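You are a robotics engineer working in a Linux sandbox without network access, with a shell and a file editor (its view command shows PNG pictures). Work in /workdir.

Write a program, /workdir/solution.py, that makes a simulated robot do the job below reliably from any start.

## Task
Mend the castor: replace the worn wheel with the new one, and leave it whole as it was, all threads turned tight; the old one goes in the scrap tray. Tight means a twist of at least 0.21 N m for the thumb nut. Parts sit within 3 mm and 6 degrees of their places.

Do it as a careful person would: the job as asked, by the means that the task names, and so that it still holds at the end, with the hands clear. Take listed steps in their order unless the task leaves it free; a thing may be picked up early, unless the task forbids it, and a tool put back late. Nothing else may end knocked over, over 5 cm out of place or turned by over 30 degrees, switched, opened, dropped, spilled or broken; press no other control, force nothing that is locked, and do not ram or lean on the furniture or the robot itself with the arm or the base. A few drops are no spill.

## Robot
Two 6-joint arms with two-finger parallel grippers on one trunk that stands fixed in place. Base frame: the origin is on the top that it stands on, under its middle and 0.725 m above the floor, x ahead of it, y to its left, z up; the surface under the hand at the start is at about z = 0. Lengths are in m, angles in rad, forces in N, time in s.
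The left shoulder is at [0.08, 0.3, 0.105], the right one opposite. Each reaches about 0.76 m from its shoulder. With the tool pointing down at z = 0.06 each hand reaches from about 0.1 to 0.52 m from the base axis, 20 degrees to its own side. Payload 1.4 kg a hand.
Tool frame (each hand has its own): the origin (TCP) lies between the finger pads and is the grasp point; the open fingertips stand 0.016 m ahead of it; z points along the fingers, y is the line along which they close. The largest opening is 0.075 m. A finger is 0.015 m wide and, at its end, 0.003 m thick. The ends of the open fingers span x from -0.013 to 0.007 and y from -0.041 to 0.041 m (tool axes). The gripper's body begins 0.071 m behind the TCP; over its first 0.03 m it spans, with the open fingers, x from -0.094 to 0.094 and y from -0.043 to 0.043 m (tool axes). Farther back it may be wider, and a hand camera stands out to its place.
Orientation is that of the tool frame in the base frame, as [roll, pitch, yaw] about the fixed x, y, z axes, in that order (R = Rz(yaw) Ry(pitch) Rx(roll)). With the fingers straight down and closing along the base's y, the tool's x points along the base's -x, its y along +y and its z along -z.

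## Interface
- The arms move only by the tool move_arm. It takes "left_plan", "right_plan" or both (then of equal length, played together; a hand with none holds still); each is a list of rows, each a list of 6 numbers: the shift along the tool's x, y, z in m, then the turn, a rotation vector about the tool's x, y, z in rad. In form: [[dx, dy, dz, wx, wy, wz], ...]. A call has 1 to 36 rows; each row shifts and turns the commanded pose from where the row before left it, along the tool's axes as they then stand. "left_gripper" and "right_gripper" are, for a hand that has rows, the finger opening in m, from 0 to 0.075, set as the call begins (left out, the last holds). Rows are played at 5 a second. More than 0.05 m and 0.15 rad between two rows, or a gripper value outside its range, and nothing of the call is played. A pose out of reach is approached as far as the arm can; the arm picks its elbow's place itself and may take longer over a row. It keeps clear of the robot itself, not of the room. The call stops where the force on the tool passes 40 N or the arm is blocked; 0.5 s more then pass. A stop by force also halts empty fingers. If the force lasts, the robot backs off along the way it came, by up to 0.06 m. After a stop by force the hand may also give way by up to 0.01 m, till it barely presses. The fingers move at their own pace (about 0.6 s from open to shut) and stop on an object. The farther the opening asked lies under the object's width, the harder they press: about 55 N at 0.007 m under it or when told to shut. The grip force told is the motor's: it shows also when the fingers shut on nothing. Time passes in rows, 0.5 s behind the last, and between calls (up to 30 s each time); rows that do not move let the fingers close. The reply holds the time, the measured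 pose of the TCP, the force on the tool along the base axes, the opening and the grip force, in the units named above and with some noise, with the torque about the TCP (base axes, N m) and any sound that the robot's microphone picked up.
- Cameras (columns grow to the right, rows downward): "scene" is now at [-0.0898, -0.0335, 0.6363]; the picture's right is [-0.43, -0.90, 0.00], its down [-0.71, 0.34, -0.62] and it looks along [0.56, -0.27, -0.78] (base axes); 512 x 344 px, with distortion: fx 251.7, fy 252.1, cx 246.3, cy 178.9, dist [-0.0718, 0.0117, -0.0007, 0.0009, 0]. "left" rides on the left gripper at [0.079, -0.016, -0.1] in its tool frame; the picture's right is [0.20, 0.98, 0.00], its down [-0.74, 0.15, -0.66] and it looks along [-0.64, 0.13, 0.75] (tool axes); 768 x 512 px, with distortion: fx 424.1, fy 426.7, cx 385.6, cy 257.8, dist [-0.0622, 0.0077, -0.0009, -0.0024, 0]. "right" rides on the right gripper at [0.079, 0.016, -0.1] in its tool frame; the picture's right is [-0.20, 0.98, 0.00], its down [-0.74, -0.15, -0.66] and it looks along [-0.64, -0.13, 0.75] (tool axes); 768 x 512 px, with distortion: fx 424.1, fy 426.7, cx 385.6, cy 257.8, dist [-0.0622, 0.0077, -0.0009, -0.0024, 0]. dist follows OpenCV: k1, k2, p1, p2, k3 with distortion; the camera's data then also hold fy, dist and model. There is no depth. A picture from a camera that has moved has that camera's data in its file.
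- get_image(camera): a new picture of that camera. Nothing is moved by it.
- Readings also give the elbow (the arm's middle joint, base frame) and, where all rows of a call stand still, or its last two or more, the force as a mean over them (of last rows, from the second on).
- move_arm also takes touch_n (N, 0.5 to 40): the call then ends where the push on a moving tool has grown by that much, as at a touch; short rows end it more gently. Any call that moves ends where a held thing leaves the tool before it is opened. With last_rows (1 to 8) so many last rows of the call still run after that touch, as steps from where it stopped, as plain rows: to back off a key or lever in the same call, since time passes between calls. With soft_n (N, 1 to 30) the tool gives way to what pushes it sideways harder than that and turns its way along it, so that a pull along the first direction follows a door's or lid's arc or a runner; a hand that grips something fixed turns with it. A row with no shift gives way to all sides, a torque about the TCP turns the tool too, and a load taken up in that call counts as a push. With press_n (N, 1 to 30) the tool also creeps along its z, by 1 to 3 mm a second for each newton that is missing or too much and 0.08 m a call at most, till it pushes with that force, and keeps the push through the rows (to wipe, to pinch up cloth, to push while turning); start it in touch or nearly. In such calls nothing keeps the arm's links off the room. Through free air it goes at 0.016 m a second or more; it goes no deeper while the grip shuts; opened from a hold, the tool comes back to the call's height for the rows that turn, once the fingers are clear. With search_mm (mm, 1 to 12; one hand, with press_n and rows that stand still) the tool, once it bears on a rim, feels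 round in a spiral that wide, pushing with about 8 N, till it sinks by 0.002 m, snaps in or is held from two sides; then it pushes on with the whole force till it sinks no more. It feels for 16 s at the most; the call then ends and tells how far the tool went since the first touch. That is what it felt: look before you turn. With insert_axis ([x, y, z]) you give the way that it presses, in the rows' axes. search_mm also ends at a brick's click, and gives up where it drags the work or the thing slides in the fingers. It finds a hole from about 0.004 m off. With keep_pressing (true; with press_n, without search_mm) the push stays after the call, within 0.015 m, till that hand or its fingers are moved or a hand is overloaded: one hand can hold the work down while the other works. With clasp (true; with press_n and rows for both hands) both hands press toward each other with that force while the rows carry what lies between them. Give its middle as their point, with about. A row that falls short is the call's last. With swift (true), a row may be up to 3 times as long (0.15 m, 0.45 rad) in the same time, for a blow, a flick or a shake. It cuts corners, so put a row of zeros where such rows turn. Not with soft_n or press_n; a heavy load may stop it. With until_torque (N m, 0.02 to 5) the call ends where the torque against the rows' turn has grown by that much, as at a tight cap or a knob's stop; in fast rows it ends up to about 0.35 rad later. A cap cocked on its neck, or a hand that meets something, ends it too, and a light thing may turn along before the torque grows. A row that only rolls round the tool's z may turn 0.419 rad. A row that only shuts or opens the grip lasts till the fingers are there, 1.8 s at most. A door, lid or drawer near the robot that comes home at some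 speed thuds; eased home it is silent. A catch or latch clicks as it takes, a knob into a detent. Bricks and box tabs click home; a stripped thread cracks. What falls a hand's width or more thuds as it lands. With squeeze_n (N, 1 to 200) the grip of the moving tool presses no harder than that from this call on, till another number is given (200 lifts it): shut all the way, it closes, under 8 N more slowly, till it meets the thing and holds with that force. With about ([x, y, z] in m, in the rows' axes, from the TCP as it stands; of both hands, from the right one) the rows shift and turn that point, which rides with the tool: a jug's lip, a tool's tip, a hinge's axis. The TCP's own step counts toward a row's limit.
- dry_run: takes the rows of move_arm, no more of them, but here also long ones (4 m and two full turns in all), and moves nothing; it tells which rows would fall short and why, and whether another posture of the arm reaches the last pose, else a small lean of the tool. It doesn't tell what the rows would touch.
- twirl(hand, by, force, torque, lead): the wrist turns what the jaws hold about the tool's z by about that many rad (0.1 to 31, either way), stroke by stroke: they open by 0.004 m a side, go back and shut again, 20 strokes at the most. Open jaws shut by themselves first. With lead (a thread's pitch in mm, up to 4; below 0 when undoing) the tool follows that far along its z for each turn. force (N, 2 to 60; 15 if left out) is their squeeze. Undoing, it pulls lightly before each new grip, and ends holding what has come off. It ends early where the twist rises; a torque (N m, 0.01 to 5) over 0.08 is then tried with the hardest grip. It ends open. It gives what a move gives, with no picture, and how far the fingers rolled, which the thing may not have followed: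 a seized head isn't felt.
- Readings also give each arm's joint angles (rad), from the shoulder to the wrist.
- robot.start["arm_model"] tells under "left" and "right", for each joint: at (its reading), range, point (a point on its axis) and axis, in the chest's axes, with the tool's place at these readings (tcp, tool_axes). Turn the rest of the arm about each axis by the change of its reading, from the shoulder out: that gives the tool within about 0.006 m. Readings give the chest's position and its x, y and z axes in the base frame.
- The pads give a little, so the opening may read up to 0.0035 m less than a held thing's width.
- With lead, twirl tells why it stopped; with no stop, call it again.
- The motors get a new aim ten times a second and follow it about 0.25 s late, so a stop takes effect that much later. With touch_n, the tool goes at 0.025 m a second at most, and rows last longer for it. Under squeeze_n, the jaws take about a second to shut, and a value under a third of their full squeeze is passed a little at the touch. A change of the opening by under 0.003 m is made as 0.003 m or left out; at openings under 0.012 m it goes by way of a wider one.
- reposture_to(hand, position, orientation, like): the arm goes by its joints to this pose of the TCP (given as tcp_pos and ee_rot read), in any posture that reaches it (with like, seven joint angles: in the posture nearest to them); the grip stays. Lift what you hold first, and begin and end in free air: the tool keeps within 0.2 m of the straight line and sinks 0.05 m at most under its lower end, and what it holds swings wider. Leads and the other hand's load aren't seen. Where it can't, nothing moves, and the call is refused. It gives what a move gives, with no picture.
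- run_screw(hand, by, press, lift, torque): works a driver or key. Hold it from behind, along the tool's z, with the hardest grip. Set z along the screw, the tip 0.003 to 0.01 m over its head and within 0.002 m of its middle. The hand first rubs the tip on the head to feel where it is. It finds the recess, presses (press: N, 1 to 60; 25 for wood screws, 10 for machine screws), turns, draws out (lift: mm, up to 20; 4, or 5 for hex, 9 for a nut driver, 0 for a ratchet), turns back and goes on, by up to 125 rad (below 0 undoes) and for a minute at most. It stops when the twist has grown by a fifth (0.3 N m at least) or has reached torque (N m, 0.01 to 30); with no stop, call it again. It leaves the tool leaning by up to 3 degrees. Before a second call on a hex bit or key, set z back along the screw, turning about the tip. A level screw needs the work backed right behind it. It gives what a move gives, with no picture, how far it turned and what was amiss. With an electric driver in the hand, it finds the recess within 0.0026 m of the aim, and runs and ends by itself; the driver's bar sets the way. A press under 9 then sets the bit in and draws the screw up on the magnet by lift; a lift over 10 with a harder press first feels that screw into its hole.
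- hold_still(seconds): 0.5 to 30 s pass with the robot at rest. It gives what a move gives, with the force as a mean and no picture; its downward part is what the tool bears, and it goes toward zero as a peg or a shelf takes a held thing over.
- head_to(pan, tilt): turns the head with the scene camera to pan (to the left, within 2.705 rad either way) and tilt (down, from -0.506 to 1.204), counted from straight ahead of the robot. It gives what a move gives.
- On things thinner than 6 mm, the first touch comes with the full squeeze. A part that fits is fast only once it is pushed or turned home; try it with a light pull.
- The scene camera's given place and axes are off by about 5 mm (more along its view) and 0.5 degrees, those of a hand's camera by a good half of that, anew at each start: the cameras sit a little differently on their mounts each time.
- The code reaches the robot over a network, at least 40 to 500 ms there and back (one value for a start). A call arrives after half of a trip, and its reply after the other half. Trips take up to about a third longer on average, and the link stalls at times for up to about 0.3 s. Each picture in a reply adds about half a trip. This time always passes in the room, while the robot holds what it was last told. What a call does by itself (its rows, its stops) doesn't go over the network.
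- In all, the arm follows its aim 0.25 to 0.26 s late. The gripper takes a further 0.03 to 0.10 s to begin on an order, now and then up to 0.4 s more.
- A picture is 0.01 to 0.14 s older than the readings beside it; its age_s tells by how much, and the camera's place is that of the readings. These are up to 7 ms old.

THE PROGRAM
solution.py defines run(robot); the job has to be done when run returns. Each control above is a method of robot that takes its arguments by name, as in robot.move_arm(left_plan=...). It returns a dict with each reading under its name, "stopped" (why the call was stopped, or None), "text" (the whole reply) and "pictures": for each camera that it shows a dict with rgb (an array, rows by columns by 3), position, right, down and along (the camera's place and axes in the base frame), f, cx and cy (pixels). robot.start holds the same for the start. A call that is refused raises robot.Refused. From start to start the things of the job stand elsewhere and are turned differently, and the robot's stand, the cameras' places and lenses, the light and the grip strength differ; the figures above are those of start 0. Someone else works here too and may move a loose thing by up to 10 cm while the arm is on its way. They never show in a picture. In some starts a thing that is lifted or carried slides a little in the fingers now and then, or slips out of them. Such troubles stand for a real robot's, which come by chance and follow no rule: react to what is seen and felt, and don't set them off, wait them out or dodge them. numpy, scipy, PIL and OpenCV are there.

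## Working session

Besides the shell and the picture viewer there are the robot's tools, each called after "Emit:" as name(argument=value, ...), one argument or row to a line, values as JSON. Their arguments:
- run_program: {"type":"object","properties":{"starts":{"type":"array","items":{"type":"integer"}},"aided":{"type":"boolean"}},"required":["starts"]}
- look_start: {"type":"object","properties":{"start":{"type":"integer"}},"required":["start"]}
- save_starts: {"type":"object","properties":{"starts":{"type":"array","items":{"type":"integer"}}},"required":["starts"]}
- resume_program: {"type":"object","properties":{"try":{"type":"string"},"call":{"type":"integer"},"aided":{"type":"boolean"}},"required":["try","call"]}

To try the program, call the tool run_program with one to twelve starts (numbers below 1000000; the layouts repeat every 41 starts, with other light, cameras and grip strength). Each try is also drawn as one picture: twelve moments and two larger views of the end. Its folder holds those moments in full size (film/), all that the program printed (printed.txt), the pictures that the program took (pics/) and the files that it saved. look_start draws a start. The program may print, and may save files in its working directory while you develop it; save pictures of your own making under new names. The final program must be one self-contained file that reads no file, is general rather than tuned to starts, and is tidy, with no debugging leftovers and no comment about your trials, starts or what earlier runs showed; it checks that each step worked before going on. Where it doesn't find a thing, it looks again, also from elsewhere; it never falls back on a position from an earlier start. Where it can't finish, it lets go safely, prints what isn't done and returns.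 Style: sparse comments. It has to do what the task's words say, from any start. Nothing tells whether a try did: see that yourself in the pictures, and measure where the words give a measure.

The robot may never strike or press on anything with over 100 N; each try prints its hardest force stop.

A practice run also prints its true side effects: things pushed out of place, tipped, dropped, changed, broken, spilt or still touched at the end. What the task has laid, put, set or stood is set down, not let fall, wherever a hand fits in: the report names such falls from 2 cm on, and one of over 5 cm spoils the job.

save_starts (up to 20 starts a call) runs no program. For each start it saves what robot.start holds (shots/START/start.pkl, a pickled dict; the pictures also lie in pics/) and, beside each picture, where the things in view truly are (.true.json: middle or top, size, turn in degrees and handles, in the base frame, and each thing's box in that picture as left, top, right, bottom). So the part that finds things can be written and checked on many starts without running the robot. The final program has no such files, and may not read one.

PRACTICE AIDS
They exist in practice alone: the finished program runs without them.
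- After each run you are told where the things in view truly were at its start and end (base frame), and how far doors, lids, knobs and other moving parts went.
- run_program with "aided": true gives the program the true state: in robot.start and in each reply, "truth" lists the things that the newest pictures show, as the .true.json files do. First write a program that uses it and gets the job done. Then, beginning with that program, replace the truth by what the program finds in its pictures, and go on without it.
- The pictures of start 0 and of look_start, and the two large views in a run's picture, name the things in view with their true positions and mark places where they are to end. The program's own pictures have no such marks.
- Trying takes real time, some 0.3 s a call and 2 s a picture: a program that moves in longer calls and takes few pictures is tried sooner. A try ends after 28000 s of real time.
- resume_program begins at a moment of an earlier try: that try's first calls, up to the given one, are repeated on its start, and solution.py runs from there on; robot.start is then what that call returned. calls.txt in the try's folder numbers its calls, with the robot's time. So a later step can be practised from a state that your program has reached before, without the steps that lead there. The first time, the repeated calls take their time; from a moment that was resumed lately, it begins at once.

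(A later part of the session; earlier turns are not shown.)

```bash
cd /workdir && cat dev/hook.py dev/e20.py dev/e19.py dev/cn.sh dev/sub.py dev/ev.sh; sed -n 1,80p dev/w.py; ls runs | tail -15
```

```text
# ======== DEV ========
import pickle,sys,time
np.set_printoptions(suppress=True,linewidth=200)
_print=print; _log=open('log.txt','w')
def print(*a,**k):
    _print(*a,file=_log,flush=True)
    if str(a[0]).startswith(('Trying','Stopped','The ','@')): _print(*a)
def mm(v): return np.round(np.asarray(v)*1e3,1)+0.
def dg(v): return np.round(np.degrees(v),1)+0.
class D: limit=3000; n=0; truth=None; last=None; dump=True; calls=0
def _axle(j):
    for t in D.truth or []:
        if 'fork' in t['name']: D.ax=np.array([t['centre'][0],t['centre'][1]+.063,0])
    return getattr(D,'ax',j.castor[:3,3])
D.axle=_axle
def extra(now): return [l for l in now['text'].split('\n') if not l.startswith(('stopped','left_','right_','clock','chest','head pan','truth')) and 'joints allow' not in l and 'stops so far' not in l]
def rel(j,p): return mm(np.asarray(p)-j.castor[:3,3])
def _picture(self,camera):
    if time.time()-D.t0>D.limit: raise SystemExit('dev time limit')
    r=self.robot.get_image(camera=camera); D.truth=r.get('truth'); D.last=r['pictures'][camera]; return Picture(D.last)
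Job.picture=_picture
_look=Job.look
def look(self,arm,without=None):
    T0=arm.at(); v=_look(self,arm,without); T=arm.at(); f=arm.fit
    s='L%d %s t%.0f sc %.2f/%d inn %s %s tcp %s'%(D.n,arm.name[0],self.now['clock'],f.score,f.hits,mm((T-T0)[:3,3]),dg(np.linalg.norm(log(T[:3,:3]@T0[:3,:3].T))),rel(self,T[:3,3]))
    if arm.load: p=arm.load; P=T@p.offset; s+=' | %s %.2f/%d off %s at %s tilt %s'%(p.name,p.fit.score,p.fit.hits,mm(p.offset[:3,3]),rel(self,P[:3,3]),dg(P[:2,2]))
    print(s)
    if D.dump: pickle.dump(dict(pic=D.last,cam=arm.name,truth=D.truth,M=arm.mount,T=v.T,castor=self.castor,gap=float(arm.sense('finger_gap')),load=arm.load and (arm.load.name,arm.load.offset),parts={p.name:(p.seated,p.pose) for p in self.parts},seats={p.name:p.seat+Z*p.proud for p in self.parts},tray=self.tray.pose),open('p%03d.pkl'%D.n,'wb'))
    D.n+=1; return v
Job.look=look
_play=Arm.play
def play(self,rows,gap=None,**o):
    r=_play(self,rows,gap,**o); e=extra(self.job.now)
    if r or e: print('   !',str(r)[:150],e)
    return r
Arm.play=play
def state(a,tag=''):
    j=a.job; T=a.at()
    print(tag,'t%.1f'%j.now['clock'],'tcp',rel(j,T[:3,3]),'part',rel(j,(T@a.load.offset)[:3,3]) if a.load else '','F',a.sense('wrist_force'),'Tq',a.sense('ft_torque'),'gap',a.sense('finger_gap'),'lag',mm((a.aim-a.reading())[:3,3]))
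def show(j,*keys):
    for t in D.truth or []:
        if 'centre' in t and any(k in t['name'] for k in keys): print('     truth',t['name'],mm(np.array(t['centre'])-D.axle(j)),t.get('yaw'),t.get('tilt'))
def save(j,name):
    idx=lambda v:('@part',j.parts.index(v)) if isinstance(v,Part) else ('@arm',v.name) if isinstance(v,Arm) else v
    plain=lambda o:{k:idx(v) for k,v in o.__dict__.items() if not isinstance(v,(Shape,Fit,Job,View)) and k not in('robot','now','parts','arms','tray','nuts','descent','steps')}
    pickle.dump(dict(job=plain(j),left=plain(j.left),right=plain(j.right),parts=[plain(p) for p in j.parts+[j.tray]],n=D.n),open(name+'.state','wb')); print('SAVED',name,j.now['clock'])
def fresh(robot):
    st=robot.start; robot.start=dict(st,arm_model=pickle.load(open('/workdir/shots/0/start.pkl','rb'))['arm_model']); j=Job(robot); return j
def restore(robot,f):
    j=fresh(robot); d=pickle.load(open(f,'rb')); D.n=d['n']
    back=lambda v:(j.parts[v[1]] if v[0]=='@part' else getattr(j,v[1])) if isinstance(v,tuple) and len(v)==2 and isinstance(v[0],str) and v[0][0]=='@' else v
    keep=('width','height','free','tips','squeeze','seat','entry','middle','gap','radius')
    for o,dd in [(j,d['job']),(j.left,d['left']),(j.right,d['right'])]+list(zip(j.parts+[j.tray],d['parts'])): o.__dict__.update({k:back(v) for k,v in dd.items() if k not in keep})
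    return j

def _wrap(name,fmt):
    f=getattr(Job,name)
    def g(self,*a,**k):
        r=f(self,*a,**k)
        try: print(fmt(self,r,*a))
        except Exception as e: print('fmt',name,e)
        return r
    setattr(Job,name,g)
def _th(j,r,v,t): return '   %s %s'%(t.name,'NOT FOUND' if not r else '%.2f/%d at %s ax %s hd %s'%(r,t.fit.hits if t.fit else -1,rel(j,t.pose[:3,3]),np.round(t.pose[:3,2],2)+0.,dg(bearing(t.pose[:3,0])+np.pi/2)))
_wrap('locate',lambda j,r,v,t:'  loc'+_th(j,r,v,t)); _wrap('search',lambda j,r,v,t:'  search'+_th(j,r,v,t))
_wrap('plan',lambda j,r,p:'PLAN %s none'%p.name if r is None else 'PLAN %s %s lean %s at %s yaw %s'%(p.name,r[0].name,dg(tilt(r[1])) if p.lean is None else 'RIGHTING %s roll %s left %s'%(dg(p.lean),dg(roll(r[2])),dg(left_over(r[1]))),rel(j,r[2][:3,3]),dg(wrap(bearing(r[2][:3,0])+np.pi/2-r[0].azimuth(r[2][:3,3])))))
_wrap('plan_shove',lambda j,r,p:'SHOVE %s '%p.name+('none' if r is None else '%s gap %d lean %s from %s by %s'%(r[0].name,r[1]*1e3,dg(tilt(r[2])),rel(j,apply(r[2],TIPS)),mm(r[3]))))
_wrap('shove',lambda j,r,p:'  shoved %s %s'%(r,show(j,p.name.split()[-1])))
_wrap('parking',lambda j,r,a,*_:'PARK none' if r is None else 'PARK %s yaw %s'%(rel(j,r[:3,3]),dg(wrap(bearing(r[:3,0])+np.pi/2-a.azimuth(r[:3,3])))))
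_wrap('lower',lambda j,r,a,*_:'  lower %s -> %s F %s'%(r,rel(j,a.holding()[:3,3]),a.sense('wrist_force')))
_wrap('lift',lambda j,r,a,*_:'  lift %s -> %s F %s'%(r,rel(j,(a.holding() if a.load else a.at())[:3,3]),a.sense('wrist_force')))
_wrap('pick',lambda j,r,p:'  picked gap %.1f off %s'%(r.sense('finger_gap')*1e3,mm(p.offset[:3,3])))
def yaw(a): T=a.at(); return dg(wrap(heading_of(T)-a.azimuth(T[:3,3])))
TRACE=False
_grip=Arm.grip
def grip(a,p,*s):
    r=_grip(a,p,*s)
    if not r: print('   GRIP gap',a.sense('finger_gap'))
    return r
Arm.grip=grip
_wrap('standing_proud',lambda j,r,a,p:'  proud %s %s %.2f/%d'%(p.name,None if r is None else mm(r),p.fit.score,p.fit.hits))
_persist=Job.persist
def persist(j,f,p):
    k=17-len(j.steps); print('STEP',k,f.__name__,p.name,'t%.0f'%j.now['clock'],'real %.0f'%(time.time()-D.t0),'cpu %.0f'%time.process_time()); save(j,'s%d'%k)
    _persist(j,f,p); show(j,p.name.split()[-1])
Job.persist=persist
D.t0=time.time()
_recover=Job.recover
def recover(j,p):
    print('RECOVER',p.name); save(j,'r%d'%D.n); show(j,p.name.split()[-1]); _recover(j,p); show(j,p.name.split()[-1])
Job.recover=recover
def steps(j,first=0,last=17):
    j.steps=j.steps[first:]
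    for k in range(first,last): j.persist(*j.steps[0]); del j.steps[0]
    save(j,'end')

def auto(robot,run):
    import glob
    c=robot.start['clock']; best=[]
    for f in glob.glob('/workdir/runs/%s_start*/log.txt'%run):
        for l in open(f):
            if l.startswith('SAVED'): _,n,t=l.split(); best.append((abs(float(t)-c),f[:-7]+n+'.state'))
    print('@ restore',min(best),c); return restore(robot,min(best)[1])

D.limit=3600; D.when=None; D.tried=set()
ODDS={'cap':.75,'axle nut':.3,'rear nut':.3,'spacer':.3,'side plate':.2,'worn wheel':.12,'new wheel':.12}
_take=Job.take
def take(j,part):
    key=(len(j.steps),part.name); D.when=None
    if key not in D.tried and D.rng.random()<ODDS[part.name]: D.when=D.rng.uniform(.03,.5)
    D.tried.add(key); return _take(j,part)
Job.take=take
_p2=Arm.play
def play2(a,rows,gap=None,**o):
    part=a.load
    if part and part.lifted and gap is None and D.when is not None:
        for k,row in enumerate(rows):
            D.when-=np.linalg.norm(row[:3])+.002
            if D.when<0:
                D.when=None
                if k: _p2(a,rows[:k],None,**o)
                print('@ DROP',part.name,'step',17-len(a.job.steps),rel(a.job,a.holding()[:3,3])); a.load=None
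                _p2(a,rows[k:k+1]+[STILL],a.sense('finger_gap')+.006); _p2(a,[STILL]*2,0); a.load=part
                raise Slipped('the %s slipped out of the fingers'%part.name)
    return _p2(a,rows,gap,**o)
Arm.play=play2
_run=run
def run(robot):
    D.rng=np.random.default_rng(int(np.asarray(robot.start['pictures']['scene']['rgb'],dtype=np.int64).sum()))
    _run(robot)

def run(robot):
    j=auto(robot,'053'); D.limit=1200
    f=Job.facing; D.force=[.04,.025]
    def facing(self,arm,part,P,offset,*a,**k):
        if D.force and P is part.pose and not D.force[0]<apart(apply(inv(offset),PADS),0)<D.force[0]+.012: return None
        return f(self,arm,part,P,offset,*a,**k)
    Job.facing=facing
    pk=Job.park
    def park(self,arm):
        j.blocked.append(j.plate.fit and D.was); pk(self,arm); j.blocked.clear(); D.force.pop(0); show(j,'plate'); D.was=j.plate.pose[:3,3]
    Job.park=park; D.was=j.plate.pose[:3,3]; j.plate.fit=1
    try: j.persist(j.install,j.plate)
    except Trouble as t: print('@ FAILED',t)
    save(j,'end'); j.withdraw()
#!/bin/bash
# list call numbers of saved states: cn.sh RUN START
d=$(ls -d /workdir/runs/$(printf %03d $1)_start$2 | head -1)
python3 - $d <<'P'
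import sys,os
d=sys.argv[1]; L=[l.split() for l in open(d+'/calls.txt') if l.strip()[0].isdigit()]
f=d+'/log.txt' if os.path.exists(d+'/log.txt') else d+'/printed.txt'
out=[]
for l in open(f):
    if l.startswith('SAVED'):
        _,n,t=l.split(); k=[i for i,c in enumerate(L) if c[3]!='get_image' and float(c[1])<=float(t)+.051][-1]; out.append('%s:%s'%(n,L[k][0]))
print(d.split('/')[-1],*out)
P
A,B,C,D,E=('/workdir/sol/%s.py'%k for k in 'abcde'); H='/workdir/dev/hook.py'
def sub(f,a,b,n=1):
    s=open(f).read(); assert s.count(a)==n,(f,a,s.count(a)); open(f,'w').write(s.replace(a,b))
#!/bin/bash
for d in /workdir/runs/$(printf %03d $1)_*; do echo "== ${d##*/} taps $(awk '/^STEP/{s=$2} /lower False/{n[s]++} END{for(k=10;k<16;k++) printf "%d ",n[k]}' $d/log.txt)"; grep -nE "^(Trying|Stopped|Traceback)|NOT FOUND|GRIP|slipped|reach" $d/log.txt | cut -c1-130 | head -${2:-12}; done
python3 /workdir/dev/slides.py $1
# w.py run cols scale [box x0,y0,x1,y1|-] draw(0/1) idx...
import pickle,glob,sys
exec(''.join(open('/workdir/sol/%s.py'%k).read() for k in 'abcde'))
class R: start=pickle.load(open('/workdir/shots/0/start.pkl','rb')); Refused=KeyError
J=Job(R); BY={p.name:p for p in J.parts}
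def draw(pic,items,screens=(),sc=1,box=None):
    im=cv2.resize(pic.rgb[:,:,::-1],None,fx=sc,fy=sc,interpolation=cv2.INTER_CUBIC if sc>=1 else cv2.INTER_AREA)
    for k,(sh,T) in enumerate(items):
        i=visible(pic,sh,T,[o for o in screens if o[0] is not sh]); P=sh.seen(T)[0][i]
        for u in (pic.project(P)+.5)*sc-.5: cv2.circle(im,tuple(np.round(u*8).astype(int)),6,[(0,255,255),(255,0,255),(255,255,0),(0,255,0)][min(k,3)],-1,cv2.LINE_AA,3)
    if pic.size[0]>600: im=im[::-1,::-1]
    else: im=cv2.copyMakeBorder(im,0,int(512*sc)-im.shape[0]+1,0,int(768*sc)-im.shape[1]+1,0)[:round(512*sc),:round(768*sc)]
    if box: im=im[int(box[1]*sc):int(box[3]*sc),int(box[0]*sc):int(box[2]*sc)]
    return im.copy()
def rundir(r):
    r=str(r).split('_'); return sorted(glob.glob('/workdir/runs/%03d_start%s'%(int(r[0]),r[1] if len(r)>1 else '*')))[0]
def dump(run,k):
    d=pickle.load(open('%s/p%03d.pkl'%(rundir(run),int(k)),'rb')); pic=Picture(d['pic']); scr=[]
    for n,(s,T) in d['parts'].items(): BY[n].seated=s; BY[n].pose=T
    if d.get('M') is not None: scr=[(hand_shape(d['gap']),d['M'],.0015)]
    if d['load']: scr.append((BY[d['load'][0]].shape,d['M']@d['load'][1],.002))
    for n,v in d.get('seats',{}).items(): BY[n].seat=v
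    J.tray.pose=d.get('tray'); J.castor=d['castor']; return d,pic,scr
if __name__=='__main__':
    run,cols,sc=sys.argv[1],int(sys.argv[2]),float(sys.argv[3]); box=None if sys.argv[4]=='-' else list(map(int,sys.argv[4].split(','))); ims=[]
    for k in sys.argv[6:]:
        d,pic,scr=dump(*(k.split(':') if ':' in k else (run,k))); items=[]
        if int(sys.argv[5]):
            items=[(J.assembly(),d['T']@d['castor'])]+[s[:2] for s in scr[1:]]+[(p.shape,d['T']@p.pose) for p in J.parts+[J.tray] if not p.seated and p.pose is not None and not(d['load'] and d['load'][0]==p.name)]
        im=draw(pic,items,scr,sc,box); cv2.putText(im,k,(3,16),0,.6,(0,255,255),2); ims.append(im)
    while len(ims)%cols: ims.append(ims[0]*0)
    cv2.imwrite('/workdir/pics/m.png',np.vstack([np.hstack(ims[k:k+cols]) for k in range(0,len(ims),cols)]))
059_start191
059_start192
059_start193
060_start194
060_start195
060_start198
060_start200
060_start201
060_start204
060_start206
060_start208
060_start209
060_start210
060_start222
060_start224
```

```bash
cd /workdir && grep -nE "STEP|DROP|Trying|Stopped|RECOVER|proud|!" runs/060_start208/log.txt | tail -50 | cut -c1-200; echo; grep -nE "STEP|DROP|Trying|Stopped|RECOVER|proud|!" runs/060_start224/log.txt | tail -40 | cut -c1-200
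```

```text
76:RECOVER axle nut
82:  proud axle nut 7.6 0.69/76
87:   ! stopped in row 13 (right hand): the held thing left the tool; the commanded pose is now the measured one []
88:Trying again: the right arm was stopped: stopped in row 13 (right hand): the held thing left the tool; the commanded pose is now the measured one.
89:RECOVER axle nut
95:  proud axle nut 7.3 0.70/77
100:   ! stopped in row 13 (right hand): the held thing left the tool; the commanded pose is now the measured one []
101:Trying again: the right arm was stopped: stopped in row 13 (right hand): the held thing left the tool; the commanded pose is now the measured one.
102:RECOVER axle nut
108:  proud axle nut 6.9 0.73/66
113:   ! stopped in row 13 (right hand): the held thing left the tool; the commanded pose is now the measured one []
114:Trying again: the right arm was stopped: stopped in row 13 (right hand): the held thing left the tool; the commanded pose is now the measured one.
115:RECOVER axle nut
121:  proud axle nut 6.9 0.74/67
126:   ! stopped in row 13 (right hand): the held thing left the tool; the commanded pose is now the measured one []
127:Trying again: the right arm was stopped: stopped in row 13 (right hand): the held thing left the tool; the commanded pose is now the measured one.
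128:RECOVER axle nut
134:  proud axle nut 6.9 0.75/68
154:STEP 2 remove rear nut t444 real 601 cpu 44
173:STEP 3 remove side plate t620 real 814 cpu 53
190:STEP 4 remove spacer t668 real 867 cpu 59
206:STEP 5 scrap worn wheel t716 real 912 cpu 64
223:STEP 6 gather spacer t775 real 965 cpu 69
225:STEP 7 gather rear nut t775 real 965 cpu 69
229:STEP 8 gather axle nut t775 real 965 cpu 69
233:STEP 9 gather cap t775 real 965 cpu 69
236:STEP 10 install new wheel t775 real 965 cpu 69
260:  proud new wheel 0.0 0.89/334
263:STEP 11 install spacer t847 real 1059 cpu 82
284:  proud spacer 0.0 0.89/70
286:STEP 12 install side plate t919 real 1131 cpu 90
307:  proud side plate 0.1 0.86/60
309:STEP 13 install rear nut t976 real 1191 cpu 99
329:  proud rear nut 6.9 0.80/88
332:   ! stopped in row 12 (right hand): the torque grew by the amount asked; the commanded pose is now the measured one []
333:   ! stopped in row 6 (right hand): the torque grew by the amount asked; the commanded pose is now the measured one []
336:  proud rear nut -0.8 0.78/71
339:STEP 14 install axle nut t1182 real 1406 cpu 110
363:  proud axle nut 6.6 0.81/72
366:   ! stopped in row 12 (right hand): the torque grew by the amount asked; the commanded pose is now the measured one []
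367:   ! stopped in row 10 (right hand): the torque grew by the amount asked; the commanded pose is now the measured one []
370:  proud axle nut -1.0 0.77/70
373:STEP 15 install cap t1384 real 1626 cpu 120
385:@ DROP cap step 15 [  2.8   3.3 150.3]
386:Trying again: the cap slipped out of the fingers.
387:RECOVER cap
392:  proud cap 1.4 0.96/44
406:   ! None ['heard: snap']
410:  proud cap -0.1 0.95/44
412:STEP 16 check worn wheel t1457 real 1716 cpu 129

13:STEP 0 remove cap t61 real 108 cpu 19
21:   ! None ['heard: pop']
24:@ DROP cap step 0 [ 34.   66.8 152.9]
25:   ! None ['heard: thud']
26:Trying again: the cap slipped out of the fingers.
27:RECOVER cap
32:  proud cap None 0.21/9
58:STEP 1 remove axle nut t242 real 395 cpu 110
68:@ DROP axle nut step 1 [  0.4  -0.3 135.4]
69:Trying again: the axle nut slipped out of the fingers.
70:RECOVER axle nut
76:  proud axle nut 7.0 0.64/58
81:   ! stopped in row 11 (right hand): the held thing left the tool; the commanded pose is now the measured one []
82:Trying again: the right arm was stopped: stopped in row 11 (right hand): the held thing left the tool; the commanded pose is now the measured one.
83:RECOVER axle nut
89:  proud axle nut 6.6 0.65/59
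94:   ! stopped in row 12 (right hand): the held thing left the tool; the commanded pose is now the measured one []
95:Trying again: the right arm was stopped: stopped in row 12 (right hand): the held thing left the tool; the commanded pose is now the measured one.
96:RECOVER axle nut
102:  proud axle nut 6.9 0.65/59
107:   ! stopped in row 10 (right hand): the held thing left the tool; the commanded pose is now the measured one []
108:Trying again: the right arm was stopped: stopped in row 10 (right hand): the held thing left the tool; the commanded pose is now the measured one.
109:RECOVER axle nut
115:  proud axle nut 6.7 0.65/60
120:   ! stopped in row 17 (right hand): the held thing left the tool; the commanded pose is now the measured one []
121:Trying again: the right arm was stopped: stopped in row 17 (right hand): the held thing left the tool; the commanded pose is now the measured one.
122:RECOVER axle nut
128:  proud axle nut 7.0 0.65/59
133:   ! stopped in row 12 (right hand): the held thing left the tool; the commanded pose is now the measured one []
134:Trying again: the right arm was stopped: stopped in row 12 (right hand): the held thing left the tool; the commanded pose is now the measured one.
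135:RECOVER axle nut
141:  proud axle nut 6.9 0.64/58
146:   ! stopped in row 17 (right hand): the held thing left the tool; the commanded pose is now the measured one []
147:Trying again: the right arm was stopped: stopped in row 17 (right hand): the held thing left the tool; the commanded pose is now the measured one.
148:RECOVER axle nut
154:  proud axle nut 7.0 0.64/58
159:   ! stopped in row 12 (right hand): the held thing left the tool; the commanded pose is now the measured one []
160:Trying again: the right arm was stopped: stopped in row 12 (right hand): the held thing left the tool; the commanded pose is now the measured one.
161:Stopped: the axle nut failed too often. Not done: remove the axle nut, remove the rear nut, remove the side plate, remove the spacer, scrap the worn wheel, gather the spacer, gather the rear nut, 
```

```bash
cd /workdir && sed -n 58,100p runs/060_start224/log.txt | cut -c1-220; sed -n 128,154p runs/060_start208/log.txt | cut -c1-200; dev/cn.sh 60 224; grep -n "" runs/060_start224/calls.txt | sed -n 175,230p | cut -c1-220
```

```text
STEP 1 remove axle nut t242 real 395 cpu 110
SAVED s1 241.7
L23 r t247 sc 0.72/520 inn [ 0.2 -0.2  0.4] 0.2 tcp [  0.2  -1.  150. ]
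L24 r t249 sc 0.69/489 inn [ 0.2 -0.1 -0.5] 0.1 tcp [  0.3  -0.6 128.5]
PARK [-145.9   40.4    0. ] yaw 0.0
PLAN axle nut right lean 9.0 at [  0.    0.  111.2] yaw 0.0
L25 r t362 sc 0.72/460 inn [ 0.2 -0.3  0.1] 0.3 tcp [ -1.6  -0.9 154.2]
L26 r t364 sc 0.69/442 inn [-0.7  0.5  0.1] 0.2 tcp [ -2.   -0.9 137.7]
  picked gap 27.4 off [ 1.4  0.2 20.5]
L27 r t368 sc 0.73/379 inn [ 0.  -0.2  0.2] 0.1 tcp [ -1.3  -1.3 131.9] | axle nut 0.62/47 off [ 1.8  0.  20.7] at [ -0.1  -0.5 111.1] tilt [0.6 0.5]
@ DROP axle nut step 1 [  0.4  -0.3 135.4]
Trying again: the axle nut slipped out of the fingers.
RECOVER axle nut
SAVED r28 373.6
     truth thumb nut [  0. -88. 111.] -90.0 0
     truth thumb nut [  0.  -1. 118.] 59.0 0
  lift None -> [  0.6  -2.2 189.9] F [-2.9 -1.  -3.2]
L28 r t378 sc 0.68/435 inn [ 0.7 -0.5  0.2] 0.3 tcp [ -4.7  -4.9 179.9]
  proud axle nut 7.0 0.64/58
     truth thumb nut [  0. -88. 111.] -90.0 0
     truth thumb nut [  0.   0. 118.] 58.0 0
L29 r t380 sc 0.72/515 inn [ 0.4 -0.4 -0.2] 0.0 tcp [ -0.5  -0.9 156.5]
L30 r t382 sc 0.70/485 inn [ 0.2 -0.2  0.2] 0.1 tcp [  0.1   0.  138.3]
   ! stopped in row 11 (right hand): the held thing left the tool; the commanded pose is now the measured one []
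Trying again: the right arm was stopped: stopped in row 11 (right hand): the held thing left the tool; the commanded pose is now the measured one.
RECOVER axle nut
SAVED r31 390.9
     truth thumb nut [  0. -88. 111.] -90.0 0
     truth thumb nut [  0.   0. 118.] 58.0 0
  lift None -> [ 18.6   5.1 158.9] F [-1.1 -1.2 -1.1]
L31 r t398 sc 0.68/442 inn [ 0.   0.7 -0.3] 0.1 tcp [ -4.3  -4.  178.3]
  proud axle nut 6.6 0.65/59
     truth thumb nut [  0. -88. 111.] -90.0 0
     truth thumb nut [  0.   0. 118.] 61.0 0
L32 r t400 sc 0.72/515 inn [-0.5  0.   0.2] 0.2 tcp [ -1.5  -1.6 155.3]
L33 r t402 sc 0.70/496 inn [0.  0.3 0.1] 0.1 tcp [ -1.3  -1.  137.8]
   ! stopped in row 12 (right hand): the held thing left the tool; the commanded pose is now the measured one []
Trying again: the right arm was stopped: stopped in row 12 (right hand): the held thing left the tool; the commanded pose is now the measured one.
RECOVER axle nut
SAVED r34 412.2
     truth thumb nut [  0. -88. 111.] -90.0 0
     truth thumb nut [  0.   0. 118.] 61.0 0
  lift None -> [ 16.4   4.3 158.3] F [-3.2 -2.7 -2.1]
RECOVER axle nut
SAVED r36 377.1
     truth thumb nut [  0. -88. 111.] -90.0 0
     truth thumb nut [  0.   0. 118.] 38.0 0
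  lift None -> [ 13.   13.8 157.5] F [ 0.   0.5 -0.6]
L36 r t384 sc 0.74/414 inn [ 1.1  0.  -0.4] 0.1 tcp [ -1.2  -4.1 178.6]
  proud axle nut 6.9 0.75/68
     truth thumb nut [  0. -88. 111.] -90.0 0
     truth thumb nut [  0.   0. 118.] 41.0 0
L37 r t386 sc 0.79/512 inn [-0.2  0.7  0.2] 0.2 tcp [ -1.9  -1.  155.6]
L38 r t389 sc 0.75/485 inn [-1.2  0.2 -0.4] 0.3 tcp [ -1.6  -0.2 133.3]
PARK [-146.5  -58.8    0. ] yaw 0.0
PLAN axle nut right lean 6.0 at [  0.    0.  111.2] yaw 0.0
L39 r t409 sc 0.76/498 inn [ 0.5 -0.3 -0.4] 0.1 tcp [ -3.9  -4.6 151.9]
L40 r t412 sc 0.76/459 inn [0.2 0.6 0.2] 0.1 tcp [ -1.3  -1.5 136.5]
  picked gap 27.4 off [ 0.5  0.  20. ]
L41 r t417 sc 0.79/384 inn [-0.2 -0.7  0.4] 0.0 tcp [ -1.2  -1.9 131.5] | axle nut 0.73/54 off [ 0.3  0.  19.9] at [ -0.1  -0.6 111.7] tilt [0.8 0.9]
  lift None -> [ -1.8  -2.1 139.8] F [-3.2 -3.9 -3.9]
PARK [-146.5  -58.8    0. ] yaw 0.0
L42 r t427 sc 0.55/96 inn [-0.2  0.1 -0.2] 0.0 tcp [-152.7  -64.2   42.2] | axle nut 0.85/63 off [ 0.3  0.  19.9] at [-152.   -62.3   22.3] tilt [0.7 0.4]
  lower False -> [-146.7  -58.8    0.2] F [-0.2 -0.1 10.5]
  lift None -> [-152.9  -66.3   47.6] F [ 0.9 -0.2 -3. ]
L43 r t444 sc 0.59/101 inn [ 1.2 -1.3  2.2] 0.3 tcp [-151.7  -67.7   49.8]
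  loc   axle nut 0.76/92 at [-148.1  -62.2    1.4] ax [0.01 0.   1.  ] hd 67.8
     truth thumb nut [  0. -88. 111.] -90.0 0
     truth thumb nut [-149.  -64.    7.] -91.0 0
STEP 2 remove rear nut t444 real 601 cpu 44
060_start224 s0:33 r11:47 s1:100 r28:166 r31:178 r34:193 r37:207 r40:221 r43:236 r46:251
175:175 384.1 s move_arm
176:176 385.8 s move_arm
177:177 387.6 s move_arm
178:178 390.9 s move_arm
179:179 392.2 s move_arm
180:180 394.7 s move_arm
181:181 396.0 s move_arm
182:182 397.2 s move_arm
183:183 398.1 s move_arm
184:184 398.3 s get_image
185:185 400.1 s move_arm
186:186 400.3 s get_image
187:187 402.2 s move_arm
188:188 402.3 s get_image
189:189 404.1 s move_arm
190:190 405.0 s move_arm
191:191 406.7 s move_arm
192:192 408.5 s move_arm
193:193 412.2 s move_arm
194:194 413.4 s move_arm
195:195 415.8 s move_arm
196:196 417.2 s move_arm
197:197 417.4 s get_image
198:198 419.3 s move_arm
199:199 419.4 s get_image
200:200 421.3 s move_arm
201:201 421.4 s get_image
202:202 423.2 s move_arm
203:203 424.2 s move_arm
204:204 425.1 s move_arm
205:205 426.8 s move_arm
206:206 428.5 s move_arm
207:207 432.4 s move_arm
208:208 433.6 s move_arm
209:209 436.1 s move_arm
210:210 437.7 s move_arm
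211:211 437.9 s get_image
212:212 439.9 s move_arm
213:213 440.1 s get_image
214:214 441.9 s move_arm
215:215 443.0 s move_arm
216:216 443.2 s get_image
217:217 444.4 s move_arm
218:218 445.3 s move_arm
219:219 447.2 s move_arm
220:220 449.1 s move_arm
221:221 453.5 s move_arm
222:222 454.7 s move_arm
223:223 457.2 s move_arm
224:224 458.5 s move_arm
225:225 458.6 s get_image
226:226 460.4 s move_arm
227:227 460.6 s get_image
228:228 462.6 s move_arm
229:229 463.7 s move_arm
230:230 463.8 s get_image
```

```bash
cd /workdir && grep -nE "STEP|DROP|Trying|Stopped|RECOVER|proud|!|cap" runs/060_start222/log.txt | cut -c1-170 | head -120
```

```text
13:STEP 0 remove cap t73 real 121 cpu 20
16:PLAN cap right lean 12.0 at [  0.   0. 119.] yaw 0.0
20:L10 r t89 sc 0.77/429 inn [ 0.2 -0.2  0.3] 0.1 tcp [ -2.2  -2.2 137.1] | cap 0.91/22 off [ 0.9  0.  18.3] at [ -0.1  -0.1 119.1] tilt [0.4 0.2]
21:   ! None ['heard: pop']
24:@ DROP cap step 0 [  0.9   0.9 148.1]
25:Trying again: the cap slipped out of the fingers.
26:RECOVER cap
28:     truth yellow axle cap [  0.   0. 126.] -90.0 1
31:  proud cap None 0.22/6
33:  loc   cap NOT FOUND
34:  search   cap 0.43/14 at [-111.   146.3    8.9] ax [-0.01  0.    1.  ] hd 90.0
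36:  loc   cap 0.35/11 at [-107.6  172.5   18.3] ax [-1.    0.04 -0.06] hd -2.1
38:  search   cap 0.43/12 at [162.1  30.1   8.8] ax [0. 0. 1.] hd 90.0
40:  loc   cap 0.36/12 at [166.7  31.6   8.7] ax [0. 0. 1.] hd 90.0
42:  search   cap NOT FOUND
44:  search   cap 0.81/48 at [-207.9  380.1    9.1] ax [1.   0.01 0.  ] hd 180.6
46:  loc   cap NOT FOUND
48:  search   cap 0.44/17 at [147.5 238.9   9.4] ax [-1.    0.07 -0.07] hd -3.8
50:  loc   cap 0.37/14 at [166.7 236.5   9.7] ax [-1.    0.06 -0.05] hd -3.4
52:  search   cap 0.42/18 at [  62.7 -120.6  119.7] ax [ 0.51 -0.78 -0.36] hd 123.5
54:  loc   cap 0.36/17 at [  68.4 -117.8  117.3] ax [ 0.5  -0.82 -0.27] hd 121.7
56:  search   cap 0.48/15 at [-104.2  388.9   10.3] ax [-0.98 -0.06 -0.17] hd 3.2
58:  loc   cap 0.38/42 at [-99.4 375.8   8.8] ax [-1.   -0.01  0.03] hd 0.6
60:  search   cap 0.46/17 at [-19.2 -21.6  74.3] ax [-0.51  0.76  0.4 ] hd -55.7
62:  loc   cap NOT FOUND
64:  search   cap 0.39/17 at [-114.5  234.6    9.5] ax [ 0.04 -1.   -0.03] hd 92.1
66:  loc   cap 0.35/32 at [-105.4  218.9   14.4] ax [-0.93 -0.04 -0.37] hd 4.8
68:  search   cap NOT FOUND
70:  search   cap NOT FOUND
72:  search   cap NOT FOUND
74:  search   cap 0.40/8 at [-105.7  205.4    9.4] ax [-1.   -0.01 -0.07] hd 0.6
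76:  loc   cap 0.42/35 at [-104.7  187.7   13.3] ax [-0.95 -0.01 -0.31] hd 2.9
78:  search   cap 0.36/11 at [ 147.6 -201.9   -0.3] ax [0. 0. 1.] hd 90.0
80:  loc   cap 0.45/16 at [ 151.3 -183.     8.4] ax [-0.03  1.    0.04] hd -88.5
82:  search   cap NOT FOUND
84:  search   cap 0.35/24 at [-70.1 602.4  15.1] ax [ 0.02  0.11 -0.99] hd 89.9
86:  loc   cap 0.69/35 at [-64.9 598.2  13.2] ax [ 0.12 -0.94 -0.33] hd 101.4
87:     truth yellow axle cap [11. 27. 31.] 157.0 180
88:     truth yellow axle cap [11. 27. 31.] 157.0 180
89:STEP 1 remove axle nut t577 real 902 cpu 330
101:@ DROP axle nut step 1 [ 24.2  86.4 151.7]
102:   ! None ['heard: thud']
103:Trying again: the axle nut slipped out of the fingers.
104:RECOVER axle nut
110:  proud axle nut None 0.28/30
117:STEP 2 remove rear nut t756 real 1069 cpu 337
136:STEP 3 remove side plate t938 real 1246 cpu 344
146:@ DROP side plate step 3 [  2.1  70.1 159.8]
147:Trying again: the side plate slipped out of the fingers.
148:RECOVER side plate
153:  proud side plate None 0.30/32
158:STEP 4 remove spacer t983 real 1281 cpu 348
174:STEP 5 scrap worn wheel t1030 real 1326 cpu 353
191:STEP 6 gather spacer t1094 real 1392 cpu 360
194:STEP 7 gather rear nut t1094 real 1392 cpu 360
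198:STEP 8 gather axle nut t1094 real 1392 cpu 360
202:STEP 9 gather cap t1094 real 1392 cpu 360
204:     truth yellow axle cap [11. 27. 31.] 157.0 180
205:STEP 10 install new wheel t1094 real 1392 cpu 360
217:@ DROP new wheel step 10 [  0.9 435.5 114.9]
218:   ! None ['heard: thud']
219:Trying again: the new wheel slipped out of the fingers.
220:RECOVER new wheel
226:  proud new wheel None 0.14/62
253:  proud new wheel 0.0 0.89/319
256:STEP 11 install spacer t1236 real 1549 cpu 383
272:@ DROP spacer step 11 [ -0.2  -0.2 104.1]
273:Trying again: the spacer slipped out of the fingers.
274:RECOVER spacer
279:  proud spacer 0.4 0.88/54
282:STEP 12 install side plate t1306 real 1615 cpu 390
320:  proud side plate 0.2 0.84/56
322:STEP 13 install rear nut t1433 real 1765 cpu 410
342:  proud rear nut 7.0 0.76/82
345:   ! stopped in row 13 (right hand): the torque grew by the amount asked; the commanded pose is now the measured one []
346:   ! stopped in row 10 (right hand): the torque grew by the amount asked; the commanded pose is now the measured one []
349:  proud rear nut -0.6 0.72/65
352:STEP 14 install axle nut t1660 real 1996 cpu 421
373:  proud axle nut 7.1 0.83/71
376:   ! stopped in row 12 (right hand): the torque grew by the amount asked; the commanded pose is now the measured one []
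377:   ! stopped in row 7 (right hand): the torque grew by the amount asked; the commanded pose is now the measured one []
380:  proud axle nut -0.9 0.79/71
383:STEP 15 install cap t1899 real 2224 cpu 430
386:PLAN cap left lean RIGHTING 39.0 roll 109.4 left 36.4 at [-64.9 598.2  13.2] yaw 45.7
388:  loc   cap 0.49/38 at [-59.6 603.2   8.4] ax [ 0.98  0.18 -0.01] hd 190.1
391:PLAN cap left lean RIGHTING -21.8 roll -90.8 left -29.9 at [-59.6 603.2   8.4] yaw -41.3
393:  loc   cap NOT FOUND
394:  search   cap 0.59/17 at [-59.4 593.4   9.7] ax [-1.    0.02 -0.08] hd -1.0
396:  loc   cap 0.68/46 at [-95.2 610.5  10. ] ax [-1.   0.  -0.1] hd -0.1
399:PLAN cap left lean RIGHTING 39.0 roll 95.6 left 22.6 at [-95.2 610.5  10. ] yaw -57.9
401:  loc   cap NOT FOUND
402:  search   cap NOT FOUND
404:  loc   cap 0.70/47 at [-110.1  609.6   10. ] ax [-0.99  0.   -0.13] hd 0.0
407:PLAN cap left lean RIGHTING 39.0 roll 97.2 left 24.2 at [-110.1  609.6   10. ] yaw -60.3
408:SHOVE cap left gap 6 lean 0.0 from [-120.   588.7    3.2] by [ 27.4 102.4   0. ]
410:  loc   cap 0.68/46 at [-112.9  602.1    5.6] ax [0.   0.99 0.13] hd -89.8
413:  loc   cap 0.38/41 at [-101.   703.6    6.5] ax [-0.99  0.01 -0.11] hd -0.7
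414:  search   cap NOT FOUND
416:  search   cap 0.66/47 at [-139.7  599.8    7. ] ax [0.   0.77 0.64] hd 269.9
418:  loc   cap 0.71/47 at [-131.6  606.8   12.6] ax [-0.99  0.   -0.16] hd -1.2
419:     truth yellow axle cap [11. 27. 31.] 157.0 180
422:PLAN cap left lean RIGHTING 39.0 roll 99.4 left 26.4 at [-131.6  606.8   12.6] yaw -64.3
424:  loc   cap 0.46/24 at [-106.5  603.7   11.2] ax [ 0.49 -0.87 -0.05] hd 119.1
427:PLAN cap left lean RIGHTING 39.0 roll 92.8 left 19.8 at [-106.5  603.7   11.2] yaw 60.1
429:  loc   cap 0.39/13 at [-113.8  637.4   18.1] ax [ 0.06 -0.91 -0.42] hd 93.1
432:PLAN cap left lean RIGHTING 39.0 roll 114.8 left 41.8 at [-113.8  637.4   18.1] yaw 30.2
434:  loc   cap 0.40/21 at [-126.8  650.3   21.6] ax [-0.11 -0.94 -0.33] hd 84.0
437:PLAN cap left lean RIGHTING 39.0 roll 109.4 left 36.4 at [-126.8  650.3   21.6] yaw 16.4
438:SHOVE cap left gap 6 lean 0.0 from [-124.6  625.2   12.2] by [  0. 106.   0.]
440:  loc   cap 0.43/16 at [-116.6  628.    15.7] ax [0.07 0.92 0.39] hd 266.5
442:  loc   cap 0.64/19 at [-128.5  596.6   16.2] ax [0.   0.95 0.3 ] hd -89.9
443:     truth yellow axle cap [11. 27. 31.] 157.0 180
446:PLAN cap left lean RIGHTING -21.8 roll -72.5 left -11.7 at [-128.5  596.6   16.2] yaw 27.5
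448:  loc   cap 0.60/44 at [-126.2  597.5   15.6] ax [0.   0.99 0.16] hd 269.8
450:  loc   cap 0.42/29 at [-112.8  597.4   15.2] ax [0.   0.99 0.17] hd 269.8
453:PLAN cap left lean RIGHTING -21.8 roll -80.1 left -19.3 at [-112.8  597.4   15.2] yaw 30.2
455:  loc   cap 0.79/48 at [-95.3 597.7  14.3] ax [0.   0.99 0.16] hd 269.9
457:Trying again: the cap could not be gripped.
458:RECOVER cap
460:     truth yellow axle cap [11. 27. 31.] 157.0 180
```

```bash
cd /workdir && sed -n 26,90p runs/060_start222/log.txt | grep -E "^L|cap" | cut -c1-120 | tail -50; sed -n 383,420p runs/060_start222/log.txt | grep -E "^L" | cut -c1-120
```

```text
L15 r t174 sc 0.92/62 inn [ 0.1 -0.3 -0.1] 0.1 tcp [ 88.  -17.  173.4]
  loc   cap 0.36/12 at [166.7  31.6   8.7] ax [0. 0. 1.] hd 90.0
L16 l t184 sc 0.76/593 inn [0.7 1.4 1.2] 0.4 tcp [  5.7 167.9 181.3]
  search   cap NOT FOUND
L17 r t210 sc 0.73/542 inn [-1.3  0.4 -0.3] 0.2 tcp [-153.9  -44.4  179.3]
  search   cap 0.81/48 at [-207.9  380.1    9.1] ax [1.   0.01 0.  ] hd 180.6
L18 l t220 sc 0.79/46 inn [-1.6 -2.4 -2. ] 0.7 tcp [-97.3 412.7 175.9]
  loc   cap NOT FOUND
L19 l t226 sc 0.74/393 inn [-0.8 -1.  -0.3] 0.4 tcp [-148.   167.9  179.8]
  search   cap 0.44/17 at [147.5 238.9   9.4] ax [-1.    0.07 -0.07] hd -3.8
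L20 l t249 sc 0.98/59 inn [0.7 0.7 0.5] 0.2 tcp [ 98.5 256.6 179.8]
  loc   cap 0.37/14 at [166.7 236.5   9.7] ax [-1.    0.06 -0.05] hd -3.4
L21 r t258 sc 0.77/673 inn [ 0.4 -0.1  1.1] 0.3 tcp [  -6.6 -155.   180.7]
  search   cap 0.42/18 at [  62.7 -120.6  119.7] ax [ 0.51 -0.78 -0.36] hd 123.5
L22 r t284 sc 0.78/571 inn [ 0.5 -1.   0. ] 0.2 tcp [  13.8 -138.8  179.1]
  loc   cap 0.36/17 at [  68.4 -117.8  117.3] ax [ 0.5  -0.82 -0.27] hd 121.7
L23 l t294 sc 0.82/275 inn [ 0.4 -0.4  0.8] 0.2 tcp [-100.6  166.6  180.9]
  search   cap 0.48/15 at [-104.2  388.9   10.3] ax [-0.98 -0.06 -0.17] hd 3.2
L24 l t318 sc 0.70/32 inn [0. 0. 0.] 0.0 tcp [-90.8 391.8 179.1]
  loc   cap 0.38/42 at [-99.4 375.8   8.8] ax [-1.   -0.01  0.03] hd 0.6
L25 l t328 sc 0.74/655 inn [-0.8 -0.2  0. ] 0.3 tcp [-102.3  165.9  180.6]
  search   cap 0.46/17 at [-19.2 -21.6  74.3] ax [-0.51  0.76  0.4 ] hd -55.7
L26 r t356 sc 0.78/681 inn [ 0.4  0.1 -0.3] 0.2 tcp [-53.  -53.6 178.8]
  loc   cap NOT FOUND
L27 r t363 sc 0.71/448 inn [-0.3  0.   0.1] 0.4 tcp [-122.6 -134.6  179.4]
  search   cap 0.39/17 at [-114.5  234.6    9.5] ax [ 0.04 -1.   -0.03] hd 92.1
L28 l t392 sc 0.82/197 inn [-0.3 -0.1  0.2] 0.2 tcp [-136.8  254.3  179.9]
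  loc   cap 0.35/32 at [-105.4  218.9   14.4] ax [-0.93 -0.04 -0.37] hd 4.8
L29 l t398 sc 0.74/81 inn [ 0.1 -1.1  0.4] 0.2 tcp [  6.4 289.  180.5]
  search   cap NOT FOUND
L30 r t426 sc 0.78/590 inn [-1.1 -0.1 -0.4] 0.4 tcp [-108.1 -155.2  179.7]
  search   cap NOT FOUND
L31 r t447 sc 0.76/312 inn [0.7 0.2 0.2] 0.4 tcp [-106.6 -156.2  179.5]
  search   cap NOT FOUND
L32 l t474 sc 0.79/165 inn [-0.2 -0.2  0.2] 0.2 tcp [-121.6  271.3  179.8]
  search   cap 0.40/8 at [-105.7  205.4    9.4] ax [-1.   -0.01 -0.07] hd 0.6
L33 l t498 sc 0.77/230 inn [0.3 0.4 0.2] 0.3 tcp [-125.6  228.1  179.7]
  loc   cap 0.42/35 at [-104.7  187.7   13.3] ax [-0.95 -0.01 -0.31] hd 2.9
L34 r t508 sc 0.81/114 inn [ 0.1  0.1 -0.1] 0.4 tcp [  -7.5 -271.4  178.5]
  search   cap 0.36/11 at [ 147.6 -201.9   -0.3] ax [0. 0. 1.] hd 90.0
L35 r t529 sc 0.99/60 inn [0.  0.2 0. ] 0.1 tcp [  85.6 -205.6  177.4]
  loc   cap 0.45/16 at [ 151.3 -183.     8.4] ax [-0.03  1.    0.04] hd -88.5
L36 r t534 sc 0.77/100 inn [ 0.1 -0.3 -0.1] 0.1 tcp [ -99.2 -292.3  179.4]
  search   cap NOT FOUND
L37 l t557 sc 0.80/41 inn [-0.9  0.6 -0.5] 0.8 tcp [  3.9 414.4 179.3]
  search   cap 0.35/24 at [-70.1 602.4  15.1] ax [ 0.02  0.11 -0.99] hd 89.9
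L38 l t577 sc 0.00/0 inn [0. 0. 0.] 0.0 tcp [-92.6 573.4 179.7]
  loc   cap 0.69/35 at [-64.9 598.2  13.2] ax [ 0.12 -0.94 -0.33] hd 101.4
     truth yellow axle cap [11. 27. 31.] 157.0 180
     truth yellow axle cap [11. 27. 31.] 157.0 180
L124 l t1913 sc 0.00/0 inn [0. 0. 0.] 0.0 tcp [-63.9 583.7  52.3]
L125 l t1929 sc 0.00/0 inn [0. 0. 0.] 0.0 tcp [-49.8 605.7  55.5]
L126 l t1945 sc 0.90/7 inn [0. 0. 0.] 0.0 tcp [-82.2 568.6 178.6]
L127 l t1957 sc 0.87/24 inn [0. 0. 0.] 0.0 tcp [-111.   610.5   47.1]
L128 l t1968 sc 0.00/0 inn [0. 0. 0.] 0.0 tcp [-113.2  582.3  179.1]
L129 l t1983 sc 0.00/0 inn [0. 0. 0.] 0.0 tcp [-120.5  588.6   48.3]
L130 l t2008 sc 0.00/0 inn [0. 0. 0.] 0.0 tcp [-107.4  658.7  177.5]
L131 l t2014 sc 0.85/50 inn [ 0.1 -1.4 -0.1] 0.2 tcp [-103.7  431.1  178.1]
L132 l t2028 sc 0.00/0 inn [0. 0. 0.] 0.0 tcp [-155.2  568.4  178.4]
```

```bash
cd /workdir && python3 dev/w.py 60_222 3 0.6 - 1 11 12 17 18 37 38 127 129 132 && echo ok
```

```text
ok
```

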